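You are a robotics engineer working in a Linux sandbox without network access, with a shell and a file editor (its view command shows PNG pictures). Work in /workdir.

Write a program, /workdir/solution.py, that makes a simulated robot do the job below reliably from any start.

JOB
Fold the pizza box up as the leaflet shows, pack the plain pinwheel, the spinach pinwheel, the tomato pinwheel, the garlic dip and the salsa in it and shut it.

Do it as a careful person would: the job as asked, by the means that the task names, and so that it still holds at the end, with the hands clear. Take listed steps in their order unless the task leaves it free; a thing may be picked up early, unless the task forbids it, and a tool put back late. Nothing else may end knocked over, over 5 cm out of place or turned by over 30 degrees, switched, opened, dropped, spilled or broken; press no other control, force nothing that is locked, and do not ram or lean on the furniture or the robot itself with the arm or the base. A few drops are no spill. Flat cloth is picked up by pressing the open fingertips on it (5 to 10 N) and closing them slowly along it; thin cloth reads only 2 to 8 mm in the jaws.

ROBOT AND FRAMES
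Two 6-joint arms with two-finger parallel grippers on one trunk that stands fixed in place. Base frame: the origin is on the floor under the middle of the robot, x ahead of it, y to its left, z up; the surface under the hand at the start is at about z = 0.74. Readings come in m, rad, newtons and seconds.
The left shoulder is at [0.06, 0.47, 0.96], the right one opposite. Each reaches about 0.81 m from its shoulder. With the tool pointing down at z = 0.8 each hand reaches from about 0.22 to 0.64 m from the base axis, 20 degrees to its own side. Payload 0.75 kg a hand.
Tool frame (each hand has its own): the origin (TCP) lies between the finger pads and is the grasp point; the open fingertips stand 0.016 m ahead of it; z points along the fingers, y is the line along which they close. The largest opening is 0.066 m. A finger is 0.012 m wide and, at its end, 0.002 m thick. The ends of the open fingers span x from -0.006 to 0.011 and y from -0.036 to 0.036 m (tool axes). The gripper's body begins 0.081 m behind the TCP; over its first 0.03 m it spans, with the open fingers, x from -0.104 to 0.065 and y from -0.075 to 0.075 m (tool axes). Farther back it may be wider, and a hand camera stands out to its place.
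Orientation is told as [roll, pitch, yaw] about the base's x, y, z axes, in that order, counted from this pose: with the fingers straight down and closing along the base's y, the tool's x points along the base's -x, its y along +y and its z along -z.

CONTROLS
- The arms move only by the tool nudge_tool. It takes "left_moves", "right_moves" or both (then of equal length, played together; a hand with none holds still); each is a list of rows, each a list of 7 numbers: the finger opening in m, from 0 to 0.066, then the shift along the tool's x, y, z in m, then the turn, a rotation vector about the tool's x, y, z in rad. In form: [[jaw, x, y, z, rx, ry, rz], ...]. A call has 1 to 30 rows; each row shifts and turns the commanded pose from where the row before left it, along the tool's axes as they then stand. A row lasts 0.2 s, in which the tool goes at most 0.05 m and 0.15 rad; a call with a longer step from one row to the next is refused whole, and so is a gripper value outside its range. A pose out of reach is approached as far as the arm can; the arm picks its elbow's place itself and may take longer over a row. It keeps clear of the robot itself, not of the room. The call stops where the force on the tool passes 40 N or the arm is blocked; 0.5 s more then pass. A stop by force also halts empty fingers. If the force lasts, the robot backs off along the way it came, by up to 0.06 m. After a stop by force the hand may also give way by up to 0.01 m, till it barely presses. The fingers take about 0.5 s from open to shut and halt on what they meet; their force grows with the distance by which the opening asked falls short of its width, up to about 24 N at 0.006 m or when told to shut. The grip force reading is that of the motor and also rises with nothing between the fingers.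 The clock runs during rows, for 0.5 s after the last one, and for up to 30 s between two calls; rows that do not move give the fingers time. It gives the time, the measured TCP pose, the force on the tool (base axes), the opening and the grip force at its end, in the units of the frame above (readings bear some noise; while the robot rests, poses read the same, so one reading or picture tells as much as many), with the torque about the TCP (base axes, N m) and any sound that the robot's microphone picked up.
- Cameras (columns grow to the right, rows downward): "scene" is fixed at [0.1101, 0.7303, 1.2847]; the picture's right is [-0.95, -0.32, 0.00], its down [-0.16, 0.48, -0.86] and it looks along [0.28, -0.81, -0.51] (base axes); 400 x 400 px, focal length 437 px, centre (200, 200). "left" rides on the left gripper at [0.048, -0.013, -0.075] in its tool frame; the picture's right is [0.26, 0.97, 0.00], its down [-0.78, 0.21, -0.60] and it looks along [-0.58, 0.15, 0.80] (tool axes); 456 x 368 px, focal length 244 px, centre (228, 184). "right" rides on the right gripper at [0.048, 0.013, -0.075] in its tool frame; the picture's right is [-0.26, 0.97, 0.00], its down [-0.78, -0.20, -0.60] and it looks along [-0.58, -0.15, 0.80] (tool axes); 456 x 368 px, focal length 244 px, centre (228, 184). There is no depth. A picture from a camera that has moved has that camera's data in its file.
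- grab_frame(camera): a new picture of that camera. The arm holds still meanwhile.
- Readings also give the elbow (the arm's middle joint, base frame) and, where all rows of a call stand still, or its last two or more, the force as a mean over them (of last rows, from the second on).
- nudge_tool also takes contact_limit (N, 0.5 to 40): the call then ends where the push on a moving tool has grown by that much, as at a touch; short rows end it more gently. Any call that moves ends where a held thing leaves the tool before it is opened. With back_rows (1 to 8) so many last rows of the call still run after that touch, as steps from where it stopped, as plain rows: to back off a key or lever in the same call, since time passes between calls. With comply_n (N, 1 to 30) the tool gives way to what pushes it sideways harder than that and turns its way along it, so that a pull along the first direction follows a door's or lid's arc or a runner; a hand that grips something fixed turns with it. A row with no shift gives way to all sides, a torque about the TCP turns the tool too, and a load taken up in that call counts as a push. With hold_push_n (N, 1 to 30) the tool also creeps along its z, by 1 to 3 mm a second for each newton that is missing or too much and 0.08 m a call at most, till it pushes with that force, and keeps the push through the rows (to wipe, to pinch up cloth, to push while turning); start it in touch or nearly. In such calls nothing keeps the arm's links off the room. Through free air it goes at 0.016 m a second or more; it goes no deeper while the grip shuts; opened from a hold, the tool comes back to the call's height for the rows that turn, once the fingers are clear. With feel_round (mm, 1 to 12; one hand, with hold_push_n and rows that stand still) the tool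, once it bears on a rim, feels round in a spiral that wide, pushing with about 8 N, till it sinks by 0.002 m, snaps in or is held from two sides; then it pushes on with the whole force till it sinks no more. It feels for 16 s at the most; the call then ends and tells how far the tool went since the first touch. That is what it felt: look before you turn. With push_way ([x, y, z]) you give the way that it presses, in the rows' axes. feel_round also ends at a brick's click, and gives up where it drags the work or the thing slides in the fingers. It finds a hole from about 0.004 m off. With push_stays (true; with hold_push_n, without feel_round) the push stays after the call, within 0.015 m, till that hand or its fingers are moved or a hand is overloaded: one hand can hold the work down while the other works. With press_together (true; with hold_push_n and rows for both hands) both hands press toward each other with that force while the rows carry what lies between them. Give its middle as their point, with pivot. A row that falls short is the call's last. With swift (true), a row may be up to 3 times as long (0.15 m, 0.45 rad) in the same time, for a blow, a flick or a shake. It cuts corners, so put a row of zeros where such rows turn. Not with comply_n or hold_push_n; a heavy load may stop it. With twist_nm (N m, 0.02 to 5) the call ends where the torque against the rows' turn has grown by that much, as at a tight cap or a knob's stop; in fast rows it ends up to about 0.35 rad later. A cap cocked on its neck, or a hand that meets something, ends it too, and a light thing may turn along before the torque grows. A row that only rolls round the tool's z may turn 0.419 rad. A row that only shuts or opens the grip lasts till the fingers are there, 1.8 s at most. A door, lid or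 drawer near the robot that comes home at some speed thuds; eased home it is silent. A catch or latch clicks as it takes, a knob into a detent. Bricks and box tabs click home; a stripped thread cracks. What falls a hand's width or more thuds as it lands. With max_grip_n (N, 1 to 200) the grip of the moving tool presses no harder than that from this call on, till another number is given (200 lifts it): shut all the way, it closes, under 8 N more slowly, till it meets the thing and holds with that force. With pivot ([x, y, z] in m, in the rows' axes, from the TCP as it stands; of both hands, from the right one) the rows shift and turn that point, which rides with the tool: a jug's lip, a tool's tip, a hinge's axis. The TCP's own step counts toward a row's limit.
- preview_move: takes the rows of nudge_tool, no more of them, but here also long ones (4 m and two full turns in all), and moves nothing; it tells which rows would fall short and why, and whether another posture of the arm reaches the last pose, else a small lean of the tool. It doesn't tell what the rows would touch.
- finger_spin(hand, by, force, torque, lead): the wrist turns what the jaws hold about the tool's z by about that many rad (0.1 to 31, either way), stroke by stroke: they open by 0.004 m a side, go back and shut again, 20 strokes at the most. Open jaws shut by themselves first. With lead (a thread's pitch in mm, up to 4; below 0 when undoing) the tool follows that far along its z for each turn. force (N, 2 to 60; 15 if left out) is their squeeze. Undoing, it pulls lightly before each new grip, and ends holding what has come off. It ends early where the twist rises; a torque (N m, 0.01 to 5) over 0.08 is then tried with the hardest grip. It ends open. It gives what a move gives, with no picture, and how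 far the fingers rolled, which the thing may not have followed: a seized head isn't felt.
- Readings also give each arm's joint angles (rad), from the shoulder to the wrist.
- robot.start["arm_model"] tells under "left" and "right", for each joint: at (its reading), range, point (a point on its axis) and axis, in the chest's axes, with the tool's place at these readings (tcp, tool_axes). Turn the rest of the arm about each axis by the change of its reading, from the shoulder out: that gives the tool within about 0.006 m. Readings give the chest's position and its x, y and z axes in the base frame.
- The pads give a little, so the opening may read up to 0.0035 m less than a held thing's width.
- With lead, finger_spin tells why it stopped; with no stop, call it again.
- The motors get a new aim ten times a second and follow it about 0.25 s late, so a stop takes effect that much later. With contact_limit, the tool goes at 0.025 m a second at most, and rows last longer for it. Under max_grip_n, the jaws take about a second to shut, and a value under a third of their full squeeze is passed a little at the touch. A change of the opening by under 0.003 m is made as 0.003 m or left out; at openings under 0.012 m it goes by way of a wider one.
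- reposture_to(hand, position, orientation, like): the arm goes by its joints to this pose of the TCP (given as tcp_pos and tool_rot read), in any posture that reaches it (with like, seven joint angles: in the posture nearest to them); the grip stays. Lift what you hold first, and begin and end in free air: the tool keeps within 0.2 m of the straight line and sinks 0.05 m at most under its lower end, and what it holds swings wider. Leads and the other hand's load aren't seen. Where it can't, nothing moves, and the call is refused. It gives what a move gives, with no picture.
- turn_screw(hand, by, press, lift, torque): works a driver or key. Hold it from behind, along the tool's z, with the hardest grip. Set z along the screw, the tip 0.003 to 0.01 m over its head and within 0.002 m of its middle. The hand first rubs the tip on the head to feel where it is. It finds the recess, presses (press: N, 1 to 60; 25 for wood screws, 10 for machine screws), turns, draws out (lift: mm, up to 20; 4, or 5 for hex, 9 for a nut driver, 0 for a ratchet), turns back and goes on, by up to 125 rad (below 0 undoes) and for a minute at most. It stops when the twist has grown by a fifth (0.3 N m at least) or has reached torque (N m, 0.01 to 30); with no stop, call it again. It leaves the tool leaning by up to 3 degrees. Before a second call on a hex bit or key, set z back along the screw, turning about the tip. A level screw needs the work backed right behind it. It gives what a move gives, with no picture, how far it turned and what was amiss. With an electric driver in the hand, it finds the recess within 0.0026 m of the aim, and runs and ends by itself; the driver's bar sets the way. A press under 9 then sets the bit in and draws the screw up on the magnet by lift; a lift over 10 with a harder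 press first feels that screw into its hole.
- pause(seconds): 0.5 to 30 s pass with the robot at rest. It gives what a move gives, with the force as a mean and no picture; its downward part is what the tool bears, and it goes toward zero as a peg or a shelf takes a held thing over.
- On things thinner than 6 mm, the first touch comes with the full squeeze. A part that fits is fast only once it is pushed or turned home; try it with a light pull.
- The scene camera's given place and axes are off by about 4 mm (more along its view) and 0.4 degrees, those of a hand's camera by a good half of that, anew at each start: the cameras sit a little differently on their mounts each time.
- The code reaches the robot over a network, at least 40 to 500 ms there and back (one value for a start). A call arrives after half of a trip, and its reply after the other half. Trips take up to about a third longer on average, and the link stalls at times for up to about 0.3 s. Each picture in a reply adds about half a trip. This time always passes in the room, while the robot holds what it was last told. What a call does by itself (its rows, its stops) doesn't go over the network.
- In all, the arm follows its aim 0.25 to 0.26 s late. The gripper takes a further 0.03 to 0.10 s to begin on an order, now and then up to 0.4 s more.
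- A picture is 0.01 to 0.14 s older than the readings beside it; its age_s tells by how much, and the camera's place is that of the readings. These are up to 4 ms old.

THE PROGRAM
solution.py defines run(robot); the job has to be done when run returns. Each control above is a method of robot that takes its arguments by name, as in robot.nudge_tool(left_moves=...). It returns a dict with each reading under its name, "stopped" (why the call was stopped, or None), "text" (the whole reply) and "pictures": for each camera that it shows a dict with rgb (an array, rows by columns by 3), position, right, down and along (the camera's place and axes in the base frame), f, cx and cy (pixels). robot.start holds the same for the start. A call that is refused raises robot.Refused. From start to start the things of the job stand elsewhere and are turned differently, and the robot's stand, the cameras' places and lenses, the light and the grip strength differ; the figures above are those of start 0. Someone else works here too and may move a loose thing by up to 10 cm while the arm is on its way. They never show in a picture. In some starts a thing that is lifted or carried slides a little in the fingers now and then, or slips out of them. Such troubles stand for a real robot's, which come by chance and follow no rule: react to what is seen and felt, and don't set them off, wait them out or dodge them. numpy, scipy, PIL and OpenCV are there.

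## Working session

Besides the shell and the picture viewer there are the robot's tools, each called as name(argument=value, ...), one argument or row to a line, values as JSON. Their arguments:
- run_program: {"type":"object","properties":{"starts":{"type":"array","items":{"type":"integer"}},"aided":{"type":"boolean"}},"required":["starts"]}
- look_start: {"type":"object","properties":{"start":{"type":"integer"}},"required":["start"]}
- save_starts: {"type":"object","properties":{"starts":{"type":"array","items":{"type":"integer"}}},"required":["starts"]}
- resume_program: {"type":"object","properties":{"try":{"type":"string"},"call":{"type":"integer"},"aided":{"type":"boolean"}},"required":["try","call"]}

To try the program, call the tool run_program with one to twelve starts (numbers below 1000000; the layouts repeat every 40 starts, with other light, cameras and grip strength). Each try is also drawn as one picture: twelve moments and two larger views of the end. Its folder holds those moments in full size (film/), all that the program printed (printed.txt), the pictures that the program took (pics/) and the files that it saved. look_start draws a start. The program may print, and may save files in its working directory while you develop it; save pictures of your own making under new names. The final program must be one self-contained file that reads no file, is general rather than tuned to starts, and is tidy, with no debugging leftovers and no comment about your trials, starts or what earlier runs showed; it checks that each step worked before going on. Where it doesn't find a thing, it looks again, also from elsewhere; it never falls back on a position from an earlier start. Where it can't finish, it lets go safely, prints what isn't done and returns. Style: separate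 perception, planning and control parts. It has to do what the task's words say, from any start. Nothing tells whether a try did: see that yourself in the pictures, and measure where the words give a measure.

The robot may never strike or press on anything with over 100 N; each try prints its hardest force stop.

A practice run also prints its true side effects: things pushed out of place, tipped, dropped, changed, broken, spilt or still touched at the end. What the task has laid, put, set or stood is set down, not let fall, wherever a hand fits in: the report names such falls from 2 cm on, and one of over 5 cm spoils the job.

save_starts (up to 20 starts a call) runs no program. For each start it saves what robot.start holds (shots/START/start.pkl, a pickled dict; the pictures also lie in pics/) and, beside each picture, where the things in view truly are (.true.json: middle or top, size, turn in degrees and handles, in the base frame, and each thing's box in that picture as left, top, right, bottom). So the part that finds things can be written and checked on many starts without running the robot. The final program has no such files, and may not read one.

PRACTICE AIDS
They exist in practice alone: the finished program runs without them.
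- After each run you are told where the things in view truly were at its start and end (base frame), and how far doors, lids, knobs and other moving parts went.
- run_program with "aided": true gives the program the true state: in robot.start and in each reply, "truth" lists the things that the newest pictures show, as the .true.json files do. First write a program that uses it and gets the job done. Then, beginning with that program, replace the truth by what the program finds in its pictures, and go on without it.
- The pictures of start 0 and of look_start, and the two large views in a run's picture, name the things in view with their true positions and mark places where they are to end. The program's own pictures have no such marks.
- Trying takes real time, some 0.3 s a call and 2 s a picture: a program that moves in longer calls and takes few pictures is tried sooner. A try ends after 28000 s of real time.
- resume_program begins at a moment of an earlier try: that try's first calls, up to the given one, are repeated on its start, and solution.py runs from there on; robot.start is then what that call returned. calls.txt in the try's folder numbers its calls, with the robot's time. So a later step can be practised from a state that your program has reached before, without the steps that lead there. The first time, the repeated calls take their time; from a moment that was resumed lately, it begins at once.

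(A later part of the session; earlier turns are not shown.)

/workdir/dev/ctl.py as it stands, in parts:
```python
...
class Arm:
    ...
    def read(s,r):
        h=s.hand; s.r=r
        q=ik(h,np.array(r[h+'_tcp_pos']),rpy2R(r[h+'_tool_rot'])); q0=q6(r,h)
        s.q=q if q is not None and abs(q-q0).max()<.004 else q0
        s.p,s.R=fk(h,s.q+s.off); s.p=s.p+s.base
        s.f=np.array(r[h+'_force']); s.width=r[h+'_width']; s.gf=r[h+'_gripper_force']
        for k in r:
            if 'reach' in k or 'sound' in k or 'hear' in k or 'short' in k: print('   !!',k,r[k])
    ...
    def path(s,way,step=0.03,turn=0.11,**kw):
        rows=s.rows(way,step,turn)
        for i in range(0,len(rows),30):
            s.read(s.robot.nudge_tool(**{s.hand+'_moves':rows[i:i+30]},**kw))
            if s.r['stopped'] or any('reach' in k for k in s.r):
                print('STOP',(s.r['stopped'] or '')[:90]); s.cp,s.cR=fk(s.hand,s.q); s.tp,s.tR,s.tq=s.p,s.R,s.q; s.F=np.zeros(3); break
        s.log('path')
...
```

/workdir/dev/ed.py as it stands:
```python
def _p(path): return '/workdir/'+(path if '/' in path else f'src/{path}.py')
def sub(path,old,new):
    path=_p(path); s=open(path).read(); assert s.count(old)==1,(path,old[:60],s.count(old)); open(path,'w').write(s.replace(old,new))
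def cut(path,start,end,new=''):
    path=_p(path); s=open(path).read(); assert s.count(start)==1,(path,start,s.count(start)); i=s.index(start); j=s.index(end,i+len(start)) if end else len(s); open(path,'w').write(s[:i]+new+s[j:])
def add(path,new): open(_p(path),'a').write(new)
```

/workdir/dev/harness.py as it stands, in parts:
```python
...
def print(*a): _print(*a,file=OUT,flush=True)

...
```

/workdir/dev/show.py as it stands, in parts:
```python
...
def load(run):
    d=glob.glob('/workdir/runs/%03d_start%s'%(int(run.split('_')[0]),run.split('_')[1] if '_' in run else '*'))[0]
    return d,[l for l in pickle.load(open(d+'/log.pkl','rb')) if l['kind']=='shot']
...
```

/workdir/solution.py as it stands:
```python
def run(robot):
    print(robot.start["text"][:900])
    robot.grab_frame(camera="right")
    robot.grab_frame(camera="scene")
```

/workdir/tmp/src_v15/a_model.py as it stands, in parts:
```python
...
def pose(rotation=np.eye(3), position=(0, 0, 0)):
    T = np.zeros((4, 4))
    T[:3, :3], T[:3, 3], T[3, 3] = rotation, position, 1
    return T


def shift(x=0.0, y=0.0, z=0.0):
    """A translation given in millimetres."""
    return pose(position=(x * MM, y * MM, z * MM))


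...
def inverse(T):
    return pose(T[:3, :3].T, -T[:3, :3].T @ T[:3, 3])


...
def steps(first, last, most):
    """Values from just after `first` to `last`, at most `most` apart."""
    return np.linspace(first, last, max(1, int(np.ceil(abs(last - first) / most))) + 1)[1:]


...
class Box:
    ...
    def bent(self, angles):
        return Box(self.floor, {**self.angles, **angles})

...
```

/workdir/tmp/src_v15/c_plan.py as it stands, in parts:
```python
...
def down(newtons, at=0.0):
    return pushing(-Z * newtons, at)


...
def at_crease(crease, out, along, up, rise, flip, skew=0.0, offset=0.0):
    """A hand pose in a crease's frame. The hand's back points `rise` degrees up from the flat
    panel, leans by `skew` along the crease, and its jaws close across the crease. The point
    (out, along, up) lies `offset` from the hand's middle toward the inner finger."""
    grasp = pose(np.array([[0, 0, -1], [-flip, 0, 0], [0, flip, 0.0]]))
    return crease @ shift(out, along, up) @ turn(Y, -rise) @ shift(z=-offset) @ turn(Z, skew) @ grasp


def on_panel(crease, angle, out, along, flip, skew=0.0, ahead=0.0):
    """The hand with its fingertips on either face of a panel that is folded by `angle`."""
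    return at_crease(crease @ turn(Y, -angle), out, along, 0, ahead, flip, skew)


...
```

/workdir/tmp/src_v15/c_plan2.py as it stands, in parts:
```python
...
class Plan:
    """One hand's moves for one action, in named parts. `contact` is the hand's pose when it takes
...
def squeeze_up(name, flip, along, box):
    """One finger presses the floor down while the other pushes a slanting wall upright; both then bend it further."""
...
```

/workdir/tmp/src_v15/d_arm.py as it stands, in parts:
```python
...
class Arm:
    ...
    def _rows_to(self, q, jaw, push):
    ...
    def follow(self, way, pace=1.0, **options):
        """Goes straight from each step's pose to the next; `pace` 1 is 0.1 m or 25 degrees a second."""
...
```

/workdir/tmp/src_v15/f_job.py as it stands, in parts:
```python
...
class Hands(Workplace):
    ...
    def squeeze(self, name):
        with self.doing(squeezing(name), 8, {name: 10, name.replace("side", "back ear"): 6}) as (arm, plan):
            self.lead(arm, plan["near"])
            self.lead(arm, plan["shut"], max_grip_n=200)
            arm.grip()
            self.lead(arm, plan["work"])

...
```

resume_program(
  try="084_start1002",
  call=85,
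)

```text
start 1002: the program ran to its end; ended at 193 s after 2 calls; force stops 0; side effects: pizza box is still touched; picture: runs/087_start1002/film.png
truly, at the start (base frame, m): pizza box middle [0.357, -0.082, 0.741], turned -173.0 degrees; plain pinwheel middle [0.402, 0.22, 0.754], turned 67.0 degrees; pizza box inside top [0.358, -0.084, 0.743], turned -173.0 degrees; spinach pinwheel middle [0.48, 0.187, 0.754], turned 137.0 degrees; tomato pinwheel middle [0.559, 0.154, 0.754], turned -153.0 degrees; garlic dip middle [0.47, 0.28, 0.754], turned -113.0 degrees; salsa middle [0.553, 0.246, 0.754], turned -113.0 degrees; small orange t-shirt middle [0.422, 0.468, 0.772], its own corners (two of the hem, then the upper outer ends) [[0.501, 0.473, 0.741], [0.429, 0.465, 0.741], [0.373, 0.567, 0.741], [0.477, 0.391, 0.741]], the middle of its top edge [0.338, 0.491, 0.745], 20% lying open; pizza box right side middle [0.237, -0.097, 0.741], turned to 0.0 degrees (shut 90.0, open 0.0); black serving tray middle [0.496, 0.225, 0.746], turned -113.0 degrees; pizza box right front ear middle [0.222, 0.03, 0.741], turned to -0.0 degrees (shut 90.0, open 0.0); pizza box front wall middle [0.342, 0.043, 0.741], turned to -0.0 degrees (shut 90.0, open 0.0); pizza box wall top middle [0.339, 0.071, 0.741], turned to -0.0 degrees (shut 90.0, open 0.0); pizza box right back ear middle [0.252, -0.222, 0.741], turned to 0.0 degrees (shut 90.0, open 0.0); pizza box back wall middle [0.372, -0.208, 0.741], turned to -0.0 degrees (shut 90.0, open 0.0); pizza box inner wall middle [0.336, 0.098, 0.741], turned to 0.0 degrees (shut 90.0, open 0.0)
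truly, at the end (base frame, m): pizza box middle [0.401, -0.163, 0.741], turned -178.0 degrees; plain pinwheel middle [0.402, 0.22, 0.754], turned 67.0 degrees; pizza box inside top [0.401, -0.165, 0.743], turned -178.0 degrees; spinach pinwheel middle [0.48, 0.187, 0.754], turned 137.0 degrees; tomato pinwheel middle [0.559, 0.154, 0.754], turned -153.0 degrees; garlic dip middle [0.47, 0.28, 0.754], turned -113.0 degrees; salsa middle [0.553, 0.246, 0.754], turned -113.0 degrees; pizza box right side middle [0.283, -0.168, 0.753], turned to 27.9 degrees (shut 90.0, open 0.0); pizza box right back ear middle [0.292, -0.291, 0.762], turned to 21.0 degrees (shut 90.0, open 0.0); pizza box back wall middle [0.406, -0.289, 0.741], turned to 0.0 degrees (shut 90.0, open 0.0); pizza box front wall middle [0.396, -0.037, 0.742], turned to 0.0 degrees (shut 90.0, open 0.0); pizza box wall top middle [0.395, -0.009, 0.742], turned to 0.0 degrees (shut 90.0, open 0.0); pizza box inner wall middle [0.394, 0.018, 0.742], turned to 0.0 degrees (shut 90.0, open 0.0); pizza box left side middle [0.522, -0.159, 0.742], turned to 0.0 degrees (shut 90.0, open 0.0); pizza box right lid wing middle [0.299, -0.418, 0.742], turned to 0.0 degrees (shut 90.0, open 0.0); pizza box left back ear middle [0.527, -0.284, 0.742], turned to 0.2 degrees (shut 90.0, open 0.0)
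truly, parts that move: pizza box right side turns from 90 (shut) to 0 (open) degrees: 0 at the start, -0.5 to 62.5 on the way, 27.9 at the end; pizza box right front ear turns from 90 (shut) to 0 (open) degrees: -0 at the start, -0 to 0.1 on the way, 0.1 at the end; pizza box front wall turns from 90 (shut) to 0 (open) degrees: -0 at the start, -0 to -0 on the way, 0 at the end; pizza box wall top turns from 90 (shut) to 0 (open) degrees: -0 at the start, -0 to -0 on the way, 0 at the end; pizza box right back ear turns from 90 (shut) to 0 (open) degrees: 0 at the start, 0 to 47.5 on the way, 21 at the end; pizza box back wall turns from 90 (shut) to 0 (open) degrees: -0 at the start, -0.2 to 0.3 on the way, 0 at the end; pizza box inner wall turns from 90 (shut) to 0 (open) degrees: 0 at the start, 0 to 0 on the way, 0 at the end; pizza box left side turns from 90 (shut) to 0 (open) degrees: 0 at the start, 0 to 0 on the way, 0 at the end
t: 192.7
left_tcp_pos: [0.2937, 0.5197, 1.0818]
left_tool_rot: [-0.023, -0.022, 0.063]
left_force: [-0.1, 0.8, -0.8]
left_moment: [0.0, 0.02, -0.07]
left_width: 0.066
left_gripper_force: 0.0
left_joint angles: [-0.23, -0.407, 0.0, 1.904, 0.026, 1.627, -0.168]
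left_elbow: [-0.0018, 0.4549, 1.2587]
right_tcp_pos: [0.2819, -0.1703, 0.7588]
right_tool_rot: [0.009, 0.005, -1.627]
right_force: [0.9, 0.9, 24.1]
right_moment: [-0.16, -0.9, 0.1]
right_width: 0.066
right_gripper_force: 0.1
right_joint angles: [0.935, 0.48, 0.0, 2.019, -0.005, 0.632, 2.566]
right_elbow: [0.1729, -0.3159, 1.199]
right joints allow a turn about the tool's z of: [0.349, -5.585]
chest position: [-0.0001, 0.0002, 0.96]
chest axes: [[1.0, 0.0, 0.0003], [0.0, 1.0, -0.0001], [-0.0003, 0.0001, 1.0]]
```

```bash
cd /workdir
python3 - <<'EOF'
import glob,re,collections
c=collections.defaultdict(list)
for d in sorted(glob.glob('runs/0[4-8]*_start*')):
    try: out=open(d+'/out.txt').read().splitlines()
    except Exception: continue
    for i,line in enumerate(out):
        m=re.search(r'== squeeze_up\[(near|far)',line)
        if not m: continue
        k='NS' if m[1]=='near' else 'FS'; a=re.search(k+r'=(\d+)',line)
        if not a: continue
        bad=False; nxt=None
        for l in out[i+1:]:
            if ' == ' in l or 'DONE' in l:
                n=re.search(k+r'=(\d+)',l); nxt=n and int(n[1]); break
            bad|='STOP' in l
        c[int(a[1])].append((m[1][0],'STOP' if bad else 'low' if nxt is not None and nxt<48 else 'ok',d[5:]))
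for a in sorted(c): print(a,len(c[a]),'near',sum(x[0]=='n' for x in c[a]),[x for x in c[a] if x[1]!='ok'][:5])
EOF
grep -E "==" runs/085_start1002/out.txt | cut -c1-130 | head -8
```

```text
26 1 near 0 []
27 2 near 0 []
28 33 near 2 [('f', 'STOP', '063_start13'), ('f', 'STOP', '068_start48'), ('f', 'STOP', '069_start95'), ('n', 'STOP', '069_start95'), ('f', 'STOP', '077_start202')]
29 14 near 1 [('f', 'STOP', '068_start12'), ('f', 'STOP', '068_start12'), ('f', 'STOP', '068_start14'), ('f', 'STOP', '068_start46'), ('f', 'STOP', '069_start85')]
30 17 near 11 [('f', 'STOP', '069_start96'), ('n', 'STOP', '075_start128'), ('n', 'STOP', '076_start174'), ('n', 'STOP', '076_start174'), ('f', 'STOP', '077_start201')]
31 46 near 25 [('f', 'low', '050_start2'), ('f', 'STOP', '050_start2'), ('f', 'STOP', '068_start43'), ('f', 'STOP', '068_start44'), ('n', 'STOP', '068_start46')]
32 89 near 65 [('n', 'STOP', '063_start5'), ('f', 'STOP', '063_start5'), ('f', 'STOP', '064_start10'), ('n', 'STOP', '064_start10'), ('f', 'STOP', '064_start13')]
33 22 near 17 [('f', 'STOP', '068_start58'), ('f', 'STOP', '069_start82'), ('n', 'STOP', '069_start89'), ('n', 'STOP', '069_start89'), ('f', 'STOP', '075_start127')]
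34 3 near 2 [('f', 'STOP', '076_start26'), ('n', 'STOP', '080_start32')]
35 5 near 0 [('f', 'STOP', '075_start121'), ('f', 'STOP', '076_start24'), ('f', 'STOP', '076_start27')]
36 1 near 0 []
44 1 near 0 []
49 1 near 0 []
47 == drag[(0, -90, 1.3), 0, -90]  spare 14 t=95 [357 -82 6.7d] 
55 == edge_lift[near back ear, 1, 0]  spare 14 t=117 [384 -179 5.7d] 
64 == edge_lift[near back ear, 1, 0]  spare 14 t=136 [390 -172 2.8d] NBE=10
73 == handling[(near back ear, 40, -4, 1, -3, 47), bend]  spare 14 t=155 [393 -170 1.1d] NBE=24
83 == edge_lift[near side, 1, 0]  spare 14 t=177 [395 -171 0.7d] NS=21 NBE=24
93 == squeeze_up[near side, 1, 0]  spare 14 t=200 [408 -172 0.2d] NS=33 NBE=24
104 == handling[(near side, 33, 0, 1, 0, 84), bend]  spare 14 t=227 [409 -172 -0.3d] NS=57 NBE=23
115 == edge_lift[far back ear, -1, 0]  spare 11 t=266 [410 -167 -0.2d] NS=84 NFE=-3 NBE=-3
```

```bash
cd /workdir && python3 - <<'EOF'
import glob,re,collections
c=collections.defaultdict(list); why=collections.Counter()
for d in sorted(glob.glob('runs/0[4-8]*_start*')):
    try: out=open(d+'/out.txt').read().splitlines()
    except Exception: continue
    for i,line in enumerate(out):
        m=re.search(r'== squeeze_up\[(near|far)',line)
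        if not m: continue
        k='NS' if m[1]=='near' else 'FS'; a=re.search(k+r'=(\d+)',line)
        if not a: continue
        bad=False; nxt=None
        for l in out[i+1:]:
            if ' == ' in l or 'DONE' in l:
                n=re.search(k+r'=(\d+)',l); nxt=n and int(n[1]); break
            if 'STOP' in l: why[re.sub(r'\d+','#',l.strip())[:75]]+=1
            bad|='passed its limit' in l
        c[int(a[1])].append((m[1][0],'STOP' if bad else 'low' if nxt is not None and nxt<48 else 'ok',d[5:]))
print(why)
for a in sorted(c): print(a,len(c[a]),'near',sum(x[0]=='n' for x in c[a]),[x for x in c[a] if x[1]!='ok'][:6])
EOF
```

```text
Counter({'STOP # stopped in row # (right hand): the held thing left the tool; the com': 74, 'STOP # stopped in row # (right hand): the force on the tool passed its limi': 20})
26 1 near 0 []
27 2 near 0 []
28 33 near 2 [('n', 'STOP', '069_start95')]
29 14 near 1 [('f', 'STOP', '068_start12')]
30 17 near 11 [('n', 'STOP', '076_start174')]
31 46 near 25 [('f', 'low', '050_start2'), ('f', 'STOP', '068_start43'), ('n', 'STOP', '068_start59'), ('n', 'STOP', '075_start137'), ('n', 'STOP', '075_start137')]
32 89 near 65 [('n', 'STOP', '063_start5'), ('n', 'STOP', '064_start3'), ('f', 'STOP', '064_start6'), ('n', 'STOP', '064_start9'), ('n', 'STOP', '068_start53'), ('n', 'STOP', '069_start17')]
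33 22 near 17 [('n', 'STOP', '069_start89'), ('n', 'STOP', '075_start130')]
34 3 near 2 [('n', 'STOP', '080_start32')]
35 5 near 0 []
36 1 near 0 []
44 1 near 0 []
49 1 near 0 []
```

```bash
cd /workdir && python3 - <<'EOF'
import glob,re,pickle,numpy as np
np.set_printoptions(precision=0,suppress=True,linewidth=170)
for d in sorted(glob.glob('runs/0[4-8]*_start*')):
    try: out=open(d+'/out.txt').read().splitlines()
    except Exception: continue
    for i,line in enumerate(out):
        m=re.search(r'== squeeze_up\[(near|far)',line)
        if not m: continue
        k='NS' if m[1]=='near' else 'FS'; a=re.search(k+r'=(\d+)',line); stop=None; nxt=None
        for l in out[i+1:]:
            if ' == ' in l or 'DONE' in l: n=re.search(k+r'=(\d+)',l); nxt=n and n[1]; break
            if 'passed its limit' in l and not stop: stop=re.search(r'STOP (\d+) stopped in row (\d+)',l)
        if not stop or not a: continue
        try: L=[l for l in pickle.load(open(d+'/log.pkl','rb')) if l['kind']=='move']
        except Exception: print(d[5:],m[1],a[1],'row',stop[2],'->',nxt); continue
        j=next(j for j,l in enumerate(L) if l['n']>=int(stop[1]))
        print(d[5:],m[1],a[1],'row',stop[2],'/',L[j]['rows'],'->',nxt,'| before f',np.array(L[j-1]['f']),'err',L[j-1]['err'],'| after w%.0f g%.0f'%(L[j]['w'],L[j].get('g',-1)),np.array(L[j]['f']))
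EOF
```

```text
Traceback (most recent call last):
  File "<stdin>", line 17, in <module>
KeyError: 'w'
```

```bash
cd /workdir && python3 - <<'EOF'
import glob,re,pickle,numpy as np
np.set_printoptions(precision=0,suppress=True,linewidth=170)
for d in sorted(glob.glob('runs/0[4-8]*_start*')):
    try: out=open(d+'/out.txt').read().splitlines()
    except Exception: continue
    for i,line in enumerate(out):
        m=re.search(r'== squeeze_up\[(near|far)',line)
        if not m: continue
        k='NS' if m[1]=='near' else 'FS'; a=re.search(k+r'=(\d+)',line); stop=None; nxt=None
        for l in out[i+1:]:
            if ' == ' in l or 'DONE' in l: n=re.search(k+r'=(\d+)',l); nxt=n and n[1]; break
            if 'passed its limit' in l and not stop: stop=re.search(r'STOP (\d+) stopped in row (\d+)',l)
        if not stop or not a: continue
        L=[l for l in pickle.load(open(d+'/log.pkl','rb')) if l['kind']=='move']
        j=next(j for j,l in enumerate(L) if l['n']>=int(stop[1]))
        print(d[5:],m[1],a[1],'row',stop[2],'/',L[j]['rows'],'->',nxt,'| before',np.array(L[j-1]['f']),'| after w%.0f g%.0f'%(L[j].get('w',-1),L[j].get('g',-1)),np.array(L[j]['f']))
EOF
```

```text
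063_start5 near 32 row 8 / 12 -> 32 | before [ 0. -0. 25.] | after w-1 g-1 [ 2. -0. -0.]
064_start3 near 32 row 7 / 7 -> 32 | before [-4. -6.  1.] | after w-1 g-1 [-0. -0.  0.]
064_start6 far 32 row 7 / 7 -> 32 | before [-3. -3.  2.] | after w-1 g-1 [-1. -1.  0.]
064_start9 near 32 row 5 / 12 -> 32 | before [-1. -4. 28.] | after w-1 g-1 [0. 0. 0.]
068_start12 far 29 row 7 / 7 -> 29 | before [-13.  -8.   0.] | after w-1 g-1 [-4. -2.  1.]
068_start43 far 31 row 7 / 7 -> 31 | before [10.  6. -3.] | after w-1 g-1 [2. 1. 0.]
068_start53 near 32 row 7 / 7 -> 32 | before [-5. -6.  2.] | after w-1 g-1 [-1. -1. -0.]
068_start59 near 31 row 7 / 12 -> 31 | before [-2. -0. 22.] | after w-1 g-1 [0. 1. 2.]
069_start17 near 32 row 7 / 12 -> 32 | before [ 3.  2. 18.] | after w-1 g-1 [-2. -1.  6.]
069_start57 near 32 row 6 / 12 -> 32 | before [-1. -2. 22.] | after w-1 g-1 [-1.  1.  2.]
069_start57 near 32 row 11 / 12 -> 32 | before [ 2. -1. 21.] | after w-1 g-1 [3. 1. 2.]
069_start57 near 32 row 10 / 12 -> 33 | before [ 4.  5. 21.] | after w-1 g-1 [7. 4. 0.]
069_start89 near 33 row 6 / 12 -> 33 | before [ 4.  3. 18.] | after w-1 g-1 [1. 0. 1.]
069_start95 near 28 row 5 / 12 -> 28 | before [-0.  0. 22.] | after w-1 g-1 [2. 2. 1.]
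075_start130 near 33 row 6 / 12 -> 33 | before [-1. -2. 29.] | after w42 g0 [ 0.  1. -0.]
075_start137 near 31 row 5 / 12 -> 31 | before [ 1.  1. 26.] | after w42 g0 [ 1. -0.  1.]
075_start137 near 31 row 10 / 12 -> 32 | before [ 3.  0. 22.] | after w18 g6 [ 3.  2. -1.]
076_start174 near 30 row 5 / 12 -> 30 | before [ 1.  1. 22.] | after w41 g2 [0. 1. 2.]
076_start20 near 32 row 7 / 12 -> 32 | before [ 2.  2. 28.] | after w32 g2 [-0. -1.  3.]
080_start32 near 34 row 6 / 12 -> 34 | before [-0. -1. 24.] | after w40 g0 [1. 2. 0.]
```

```bash
cd /workdir
cat > dev/sq.py <<'EOF'
import sys,glob
src=''.join(open(f).read() for f in sorted(glob.glob('/workdir/src/*.py')))
open('/workdir/solution.py','w').write(src+'''
PUSH=%s
def run(robot):
    start={**robot.start,'pictures':{h:dict(right=X,down=Y,along=Z,position=X,f=1,cx=1,cy=1,rgb=np.zeros((2,2,3))) for h in SIGN}}
    class R:
        Refused=robot.Refused
        def __getattr__(s,k): return getattr(robot,k)
    r=R(); r.start=start; W=Job(r); A=W.right; flip=1
    A._rows_to(A.q,OPEN,down(20,flip*OPEN/3))
    crease=A.pose@inverse(at_crease(np.eye(4),-10,0,CARD/2,90,flip,offset=OPEN/2))
    def at(up,jaw,n=0): return Step(at_crease(crease,-10,0,up+CARD/2,90,flip,offset=jaw/2),jaw,down(n,flip*jaw/3))
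    def say(tag):
        t=robot.grab_frame(camera='right').get('truth') or []
        print(tag,'w%%.0f g%%.0f'%%(A.width,A.squeeze),A.reply['right_force'],'tip',np.round((inverse(crease)@A.pose)[:3,3]*1e3),[(x['name'][10:],x['now']) for x in t if x['name'].endswith(' side')],(A.reply['stopped'] or '')[:70])
    ok=A.follow([at(0,jaw,np.interp(jaw,*PUSH)) for jaw in steps(OPEN,16,5)]+[at(1,16),Step(shift(z=4)@on_panel(crease,90,4,0,flip),0)],max_grip_n=200)
    say('shut %%s'%%ok)
'''%sys.argv[1])
EOF
python3 dev/sq.py "((16,66),(20,20))"
```

```text
(no output)
```

resume_program(
  try="084_start1002",
  call=85,
  aided=true,
)

```text
start 1002: the program ran to its end; ended at 195 s after 2 calls; force stops 1, the hardest at 40 N; side effects: pizza box is still touched; pizza box right side is still touched; picture: runs/088_start1002/film.png
truly, at the start (base frame, m): pizza box middle [0.357, -0.082, 0.741], turned -173.0 degrees; plain pinwheel middle [0.402, 0.22, 0.754], turned 67.0 degrees; pizza box inside top [0.358, -0.084, 0.743], turned -173.0 degrees; spinach pinwheel middle [0.48, 0.187, 0.754], turned 137.0 degrees; tomato pinwheel middle [0.559, 0.154, 0.754], turned -153.0 degrees; garlic dip middle [0.47, 0.28, 0.754], turned -113.0 degrees; salsa middle [0.553, 0.246, 0.754], turned -113.0 degrees; small orange t-shirt middle [0.422, 0.468, 0.772], its own corners (two of the hem, then the upper outer ends) [[0.501, 0.473, 0.741], [0.429, 0.465, 0.741], [0.373, 0.567, 0.741], [0.477, 0.391, 0.741]], the middle of its top edge [0.338, 0.491, 0.745], 20% lying open; pizza box right side middle [0.237, -0.097, 0.741], turned to 0.0 degrees (shut 90.0, open 0.0); black serving tray middle [0.496, 0.225, 0.746], turned -113.0 degrees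; pizza box right front ear middle [0.222, 0.03, 0.741], turned to -0.0 degrees (shut 90.0, open 0.0); pizza box front wall middle [0.342, 0.043, 0.741], turned to -0.0 degrees (shut 90.0, open 0.0); pizza box wall top middle [0.339, 0.071, 0.741], turned to -0.0 degrees (shut 90.0, open 0.0); pizza box right back ear middle [0.252, -0.222, 0.741], turned to 0.0 degrees (shut 90.0, open 0.0); pizza box back wall middle [0.372, -0.208, 0.741], turned to -0.0 degrees (shut 90.0, open 0.0); pizza box inner wall middle [0.336, 0.098, 0.741], turned to 0.0 degrees (shut 90.0, open 0.0)
truly, at the end (base frame, m): pizza box middle [0.403, -0.163, 0.741], turned -178.0 degrees; plain pinwheel middle [0.402, 0.22, 0.754], turned 67.0 degrees; pizza box inside top [0.403, -0.165, 0.743], turned -178.0 degrees; spinach pinwheel middle [0.48, 0.187, 0.754], turned 137.0 degrees; tomato pinwheel middle [0.559, 0.154, 0.754], turned -153.0 degrees; garlic dip middle [0.47, 0.28, 0.754], turned -113.0 degrees; salsa middle [0.553, 0.246, 0.754], turned -113.0 degrees; pizza box right side middle [0.285, -0.167, 0.754], turned to 30.6 degrees (shut 90.0, open 0.0); pizza box right back ear middle [0.294, -0.291, 0.762], turned to 20.8 degrees (shut 90.0, open 0.0); pizza box back wall middle [0.407, -0.29, 0.742], turned to 0.1 degrees (shut 90.0, open 0.0); pizza box front wall middle [0.399, -0.037, 0.742], turned to 0.2 degrees (shut 90.0, open 0.0); pizza box wall top middle [0.398, -0.009, 0.742], turned to -0.0 degrees (shut 90.0, open 0.0); pizza box inner wall middle [0.397, 0.018, 0.742], turned to -0.0 degrees (shut 90.0, open 0.0); pizza box left side middle [0.524, -0.159, 0.742], turned to 0.0 degrees (shut 90.0, open 0.0); pizza box right lid wing middle [0.3, -0.418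, 0.742], turned to 0.0 degrees (shut 90.0, open 0.0); pizza box left back ear middle [0.528, -0.285, 0.742], turned to 0.2 degrees (shut 90.0, open 0.0)
truly, parts that move: pizza box right side turns from 90 (shut) to 0 (open) degrees: 0 at the start, 0 to 31.1 on the way, 30.6 at the end; pizza box right front ear turns from 90 (shut) to 0 (open) degrees: -0 at the start, -0 to -0 on the way, -0 at the end; pizza box front wall turns from 90 (shut) to 0 (open) degrees: -0 at the start, -0 to 0.2 on the way, 0.2 at the end; pizza box wall top turns from 90 (shut) to 0 (open) degrees: -0 at the start, -0 to -0 on the way, -0 at the end; pizza box right back ear turns from 90 (shut) to 0 (open) degrees: 0 at the start, 0 to 21 on the way, 20.8 at the end; pizza box back wall turns from 90 (shut) to 0 (open) degrees: -0 at the start, -0 to 0.1 on the way, 0.1 at the end; pizza box inner wall turns from 90 (shut) to 0 (open) degrees: 0 at the start, 0 to 0 on the way, -0 at the end; pizza box left side turns from 90 (shut) to 0 (open) degrees: 0 at the start, 0 to 0 on the way, 0 at the end
shut False w42 g1 [1.3, 2.2, -0.6] tip [18. -1.  1.] [('right side', 30.6), ('left side', 0.0)] stopped in row 6 (right hand): the force on the tool passed its limit
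```

```bash
cd /workdir && python3 dev/sq.py "((16,46,56),(10,10,20))"
```

```text
(no output)
```

resume_program(
  try="084_start1002",
  call=85,
  aided=true,
)

```text
start 1002: the program ran to its end; ended at 195 s after 2 calls; force stops 1, the hardest at 40 N; side effects: pizza box right side is still touched; picture: runs/089_start1002/film.png
truly, at the start (base frame, m): pizza box middle [0.357, -0.082, 0.741], turned -173.0 degrees; plain pinwheel middle [0.402, 0.22, 0.754], turned 67.0 degrees; pizza box inside top [0.358, -0.084, 0.743], turned -173.0 degrees; spinach pinwheel middle [0.48, 0.187, 0.754], turned 137.0 degrees; tomato pinwheel middle [0.559, 0.154, 0.754], turned -153.0 degrees; garlic dip middle [0.47, 0.28, 0.754], turned -113.0 degrees; salsa middle [0.553, 0.246, 0.754], turned -113.0 degrees; small orange t-shirt middle [0.422, 0.468, 0.772], its own corners (two of the hem, then the upper outer ends) [[0.501, 0.473, 0.741], [0.429, 0.465, 0.741], [0.373, 0.567, 0.741], [0.477, 0.391, 0.741]], the middle of its top edge [0.338, 0.491, 0.745], 20% lying open; pizza box right side middle [0.237, -0.097, 0.741], turned to 0.0 degrees (shut 90.0, open 0.0); black serving tray middle [0.496, 0.225, 0.746], turned -113.0 degrees; pizza box right front ear middle [0.222, 0.03, 0.741], turned to -0.0 degrees (shut 90.0, open 0.0); pizza box front wall middle [0.342, 0.043, 0.741], turned to -0.0 degrees (shut 90.0, open 0.0); pizza box wall top middle [0.339, 0.071, 0.741], turned to -0.0 degrees (shut 90.0, open 0.0); pizza box right back ear middle [0.252, -0.222, 0.741], turned to 0.0 degrees (shut 90.0, open 0.0); pizza box back wall middle [0.372, -0.208, 0.741], turned to -0.0 degrees (shut 90.0, open 0.0); pizza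 box inner wall middle [0.336, 0.098, 0.741], turned to 0.0 degrees (shut 90.0, open 0.0)
truly, at the end (base frame, m): pizza box middle [0.405, -0.163, 0.742], turned -178.0 degrees; plain pinwheel middle [0.402, 0.22, 0.754], turned 67.0 degrees; pizza box inside top [0.405, -0.165, 0.743], turned -178.0 degrees; spinach pinwheel middle [0.48, 0.187, 0.754], turned 137.0 degrees; tomato pinwheel middle [0.559, 0.154, 0.754], turned -153.0 degrees; garlic dip middle [0.47, 0.28, 0.754], turned -113.0 degrees; salsa middle [0.553, 0.246, 0.754], turned -113.0 degrees; pizza box right side middle [0.288, -0.167, 0.754], turned to 30.9 degrees (shut 90.0, open 0.0); pizza box right back ear middle [0.296, -0.291, 0.762], turned to 20.9 degrees (shut 90.0, open 0.0); pizza box back wall middle [0.409, -0.29, 0.742], turned to -0.0 degrees (shut 90.0, open 0.0); pizza box front wall middle [0.402, -0.037, 0.742], turned to 0.3 degrees (shut 90.0, open 0.0); pizza box wall top middle [0.401, -0.009, 0.742], turned to -0.0 degrees (shut 90.0, open 0.0); pizza box inner wall middle [0.4, 0.018, 0.742], turned to -0.0 degrees (shut 90.0, open 0.0); pizza box left side middle [0.526, -0.16, 0.742], turned to 0.0 degrees (shut 90.0, open 0.0); pizza box right lid wing middle [0.301, -0.417, 0.742], turned to 0.0 degrees (shut 90.0, open 0.0); pizza box left back ear middle [0.53, -0.286, 0.742], turned to 0.2 degrees (shut 90.0, open 0.0)
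truly, parts that move: pizza box right side turns from 90 (shut) to 0 (open) degrees: 0 at the start, 0 to 37.9 on the way, 30.9 at the end; pizza box right front ear turns from 90 (shut) to 0 (open) degrees: -0 at the start, -0 to -0 on the way, -0 at the end; pizza box front wall turns from 90 (shut) to 0 (open) degrees: -0 at the start, -0 to 0.3 on the way, 0.3 at the end; pizza box wall top turns from 90 (shut) to 0 (open) degrees: -0 at the start, -0 to -0 on the way, -0 at the end; pizza box right back ear turns from 90 (shut) to 0 (open) degrees: 0 at the start, 0 to 21 on the way, 20.9 at the end; pizza box back wall turns from 90 (shut) to 0 (open) degrees: -0 at the start, -0 to -0 on the way, -0 at the end; pizza box inner wall turns from 90 (shut) to 0 (open) degrees: 0 at the start, 0 to 0 on the way, -0 at the end; pizza box left side turns from 90 (shut) to 0 (open) degrees: 0 at the start, 0 to 0 on the way, 0 at the end
shut False w34 g12 [-2.7, -1.4, 6.9] tip [17. -1.  4.] [('right side', 37.3), ('left side', 0.0)] stopped in row 7 (right hand): the force on the tool passed its limit
```

```bash
cd /workdir
python3 - <<'EOF'
s=open('/workdir/dev/sq.py').read()
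s=s.replace("def at(up,jaw,n=0): return Step(at_crease(crease,-10,0,up+CARD/2,90,flip,offset=jaw/2),jaw,down(n,flip*jaw/3))","def at(jaw,inner,up,n=0): return Step(at_crease(crease,inner,0,up+CARD/2,90,flip,offset=jaw/2),jaw,down(n,flip*jaw/3))")
s=s.replace("[at(0,jaw,np.interp(jaw,*PUSH)) for jaw in steps(OPEN,16,5)]+[at(1,16),","[at(OPEN,-10,0,3),at(OPEN,-5,0,3)]+[at(jaw,*(np.interp(jaw,PUSH[0],c) for c in PUSH[1:])) for jaw in steps(OPEN,16,4)]+[")
open('/workdir/dev/sq.py','w').write(s)
EOF
python3 dev/sq.py "((16,26,34,44,66),(1,5,3,-4,-5),(8,8,4.5,0,0),(0,2,4,6,6))"
```

```text
(no output)
```

resume_program(
  try="084_start1002",
  call=85,
  aided=true,
)

```text
start 1002: the program ran to its end; ended at 197 s after 2 calls; force stops 0; side effects: pizza box right side is still touched; picture: runs/090_start1002/film.png
truly, at the start (base frame, m): pizza box middle [0.357, -0.082, 0.741], turned -173.0 degrees; plain pinwheel middle [0.402, 0.22, 0.754], turned 67.0 degrees; pizza box inside top [0.358, -0.084, 0.743], turned -173.0 degrees; spinach pinwheel middle [0.48, 0.187, 0.754], turned 137.0 degrees; tomato pinwheel middle [0.559, 0.154, 0.754], turned -153.0 degrees; garlic dip middle [0.47, 0.28, 0.754], turned -113.0 degrees; salsa middle [0.553, 0.246, 0.754], turned -113.0 degrees; small orange t-shirt middle [0.422, 0.468, 0.772], its own corners (two of the hem, then the upper outer ends) [[0.501, 0.473, 0.741], [0.429, 0.465, 0.741], [0.373, 0.567, 0.741], [0.477, 0.391, 0.741]], the middle of its top edge [0.338, 0.491, 0.745], 20% lying open; pizza box right side middle [0.237, -0.097, 0.741], turned to 0.0 degrees (shut 90.0, open 0.0); black serving tray middle [0.496, 0.225, 0.746], turned -113.0 degrees; pizza box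 right front ear middle [0.222, 0.03, 0.741], turned to -0.0 degrees (shut 90.0, open 0.0); pizza box front wall middle [0.342, 0.043, 0.741], turned to -0.0 degrees (shut 90.0, open 0.0); pizza box wall top middle [0.339, 0.071, 0.741], turned to -0.0 degrees (shut 90.0, open 0.0); pizza box right back ear middle [0.252, -0.222, 0.741], turned to 0.0 degrees (shut 90.0, open 0.0); pizza box back wall middle [0.372, -0.208, 0.741], turned to -0.0 degrees (shut 90.0, open 0.0); pizza box inner wall middle [0.336, 0.098, 0.741], turned to 0.0 degrees (shut 90.0, open 0.0)
truly, at the end (base frame, m): pizza box middle [0.401, -0.163, 0.741], turned -178.0 degrees; plain pinwheel middle [0.402, 0.22, 0.754], turned 67.0 degrees; pizza box inside top [0.401, -0.165, 0.743], turned -178.0 degrees; spinach pinwheel middle [0.48, 0.187, 0.754], turned 137.0 degrees; tomato pinwheel middle [0.559, 0.154, 0.754], turned -153.0 degrees; garlic dip middle [0.47, 0.28, 0.754], turned -113.0 degrees; salsa middle [0.553, 0.246, 0.754], turned -113.0 degrees; pizza box right side middle [0.304, -0.167, 0.766], turned to 88.3 degrees (shut 90.0, open 0.0); pizza box right back ear middle [0.318, -0.29, 0.766], turned to 20.9 degrees (shut 90.0, open 0.0); pizza box right front ear middle [0.3, -0.039, 0.766], turned to 0.1 degrees (shut 90.0, open 0.0); pizza box front wall middle [0.397, -0.037, 0.742], turned to 0.0 degrees (shut 90.0, open 0.0); pizza box back wall middle [0.406, -0.29, 0.741], turned to 0.0 degrees (shut 90.0, open 0.0); pizza box wall top middle [0.396, -0.009, 0.742], turned to -0.0 degrees (shut 90.0, open 0.0); pizza box inner wall middle [0.395, 0.018, 0.742], turned to -0.0 degrees (shut 90.0, open 0.0); pizza box left side middle [0.522, -0.159, 0.742],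 turned to 0.0 degrees (shut 90.0, open 0.0); pizza box right lid wing middle [0.299, -0.418, 0.742], turned to 0.0 degrees (shut 90.0, open 0.0)
truly, parts that move: pizza box right side turns from 90 (shut) to 0 (open) degrees: 0 at the start, 0 to 88.3 on the way, 88.3 at the end; pizza box right front ear turns from 90 (shut) to 0 (open) degrees: -0 at the start, -0 to 0.1 on the way, 0.1 at the end; pizza box front wall turns from 90 (shut) to 0 (open) degrees: -0 at the start, -0 to -0 on the way, 0 at the end; pizza box wall top turns from 90 (shut) to 0 (open) degrees: -0 at the start, -0 to -0 on the way, -0 at the end; pizza box right back ear turns from 90 (shut) to 0 (open) degrees: 0 at the start, 0 to 21 on the way, 20.9 at the end; pizza box back wall turns from 90 (shut) to 0 (open) degrees: -0 at the start, -0 to -0 on the way, 0 at the end; pizza box inner wall turns from 90 (shut) to 0 (open) degrees: 0 at the start, 0 to 0 on the way, -0 at the end; pizza box left side turns from 90 (shut) to 0 (open) degrees: 0 at the start, 0 to 0 on the way, 0 at the end
shut True w2 g33 [-4.1, -0.5, 15.3] tip [-0. -3. 10.] [('right side', 88.3), ('left side', 0.0)]
```

```bash
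cd /workdir && python3 - <<'EOF'
import sys
sys.path.insert(0,'/workdir/dev')
from ed import cut
cut('c_plan2','def squeeze_up(','Grasp = namedtuple','''def squeeze_up(name, flip, along, box):
    """One finger stands on the floor while the other pushes a slanting wall upright; both then bend it further.
    The hand rises as it closes, since the wall's edge hardly slides on the finger till it is steep."""
    crease, jaws = box.crease(name), (16, 26, 34, 44, OPEN)

    def at(jaw, above=0):
        inner, up, newtons = (np.interp(jaw, jaws, way) for way in ((1, 5, 3, -4, -7), (8, 8, 4.5, 0, 0), (0, 2, 4, 6, 6)))
        return Step(at_crease(crease, inner, along, up + above + CARD / 2, 90, flip, offset=jaw / 2),
                    jaw, FREE if above else down(newtons, flip * jaw / 3))

    def held(angle):
        return Step(shift(z=np.interp(angle, (90, 110), (4, 18))) @ on_panel(crease, angle, 4, along, flip))

    return Plan("right", name, at(OPEN).pose, box.bent({name: 57}),
                near=[at(OPEN, above) for above in (70, 14, 5, 1, 0, 0)],
                shut=[at(jaw) for jaw in steps(OPEN, 16, 4)] + [held(90)._replace(jaw=0)],
                work=[held(angle) for angle in (*steps(90, 132, 4), *steps(132, 90, 7))],
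                leave=[Step(at(OPEN, 2).pose @ shift(y=8 * flip), 50), at(OPEN, 70)])


''')
EOF
python3 - <<'EOF'
import sys,glob,numpy as np
def load(d):
    g={}; exec(''.join(open(f).read() for f in sorted(glob.glob(d+'/*.py'))),g); return g
np.set_printoptions(precision=1,suppress=True)
for d in ('/workdir/tmp/src_v15','/workdir/src'):
    g=load(d); B=g['Box'](g['on_table'](.4,-.16,0),{n:0 for n in g['CREASES']}).bent({'near side':32})
    for flip in (1,-1):
        p=g['squeeze_up']('near side',flip,0,B); I=g['inverse'](B.crease('near side'))
        print(d[-7:],flip,[((I@s.pose)[:3,3]*1e3,s.jaw) for s in p['leave']],((I@p['shut'][-2].pose)[:3,3]*1e3))
EOF
```

```text
src_v15 1 [(array([15. ,  0. ,  3.3]), 50), (array([23. ,  0. , 71.3]), 66.0)] [-2.   0.   2.3]
src_v15 -1 [(array([15. ,  0. ,  3.3]), 50), (array([23. ,  0. , 71.3]), 66.0)] [-2.   0.   2.3]
dir/src 1 [(array([18. ,  0. ,  3.3]), 50), (array([26. ,  0. , 71.3]), 66.0)] [9.  0.  9.3]
dir/src -1 [(array([18. ,  0. ,  3.3]), 50), (array([26. ,  0. , 71.3]), 66.0)] [9.  0.  9.3]
```

```bash
cd /workdir && python3 - <<'EOF'
import sys
sys.path.insert(0,'/workdir/dev')
from ed import sub
sub('c_plan2','leave=[Step(at(OPEN, 2).pose @ shift(y=8 * flip), 50), at(OPEN, 70)])','leave=[at(50, 3), at(OPEN, 70)])')
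EOF
python3 dev/mk.py h23 && python3 -c "import ast;ast.parse(open('solution.py').read())" && grep -n -A20 "^def squeeze_up" src/c_plan2.py
```

```text
51:def squeeze_up(name, flip, along, box):
52-    """One finger stands on the floor while the other pushes a slanting wall upright; both then bend it further.
53-    The hand rises as it closes, since the wall's edge hardly slides on the finger till it is steep."""
54-    crease, jaws = box.crease(name), (16, 26, 34, 44, OPEN)
55-
56-    def at(jaw, above=0):
57-        inner, up, newtons = (np.interp(jaw, jaws, way) for way in ((1, 5, 3, -4, -7), (8, 8, 4.5, 0, 0), (0, 2, 4, 6, 6)))
58-        return Step(at_crease(crease, inner, along, up + above + CARD / 2, 90, flip, offset=jaw / 2),
59-                    jaw, FREE if above else down(newtons, flip * jaw / 3))
60-
61-    def held(angle):
62-        return Step(shift(z=np.interp(angle, (90, 110), (4, 18))) @ on_panel(crease, angle, 4, along, flip))
63-
64-    return Plan("right", name, at(OPEN).pose, box.bent({name: 57}),
65-                near=[at(OPEN, above) for above in (70, 14, 5, 1, 0, 0)],
66-                shut=[at(jaw) for jaw in steps(OPEN, 16, 4)] + [held(90)._replace(jaw=0)],
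67-                work=[held(angle) for angle in (*steps(90, 132, 4), *steps(132, 90, 7))],
68-                leave=[at(50, 3), at(OPEN, 70)])
69-
70-
71-Grasp = namedtuple("Grasp", "panel out along flip skew angle", defaults=(0.0, None))
```

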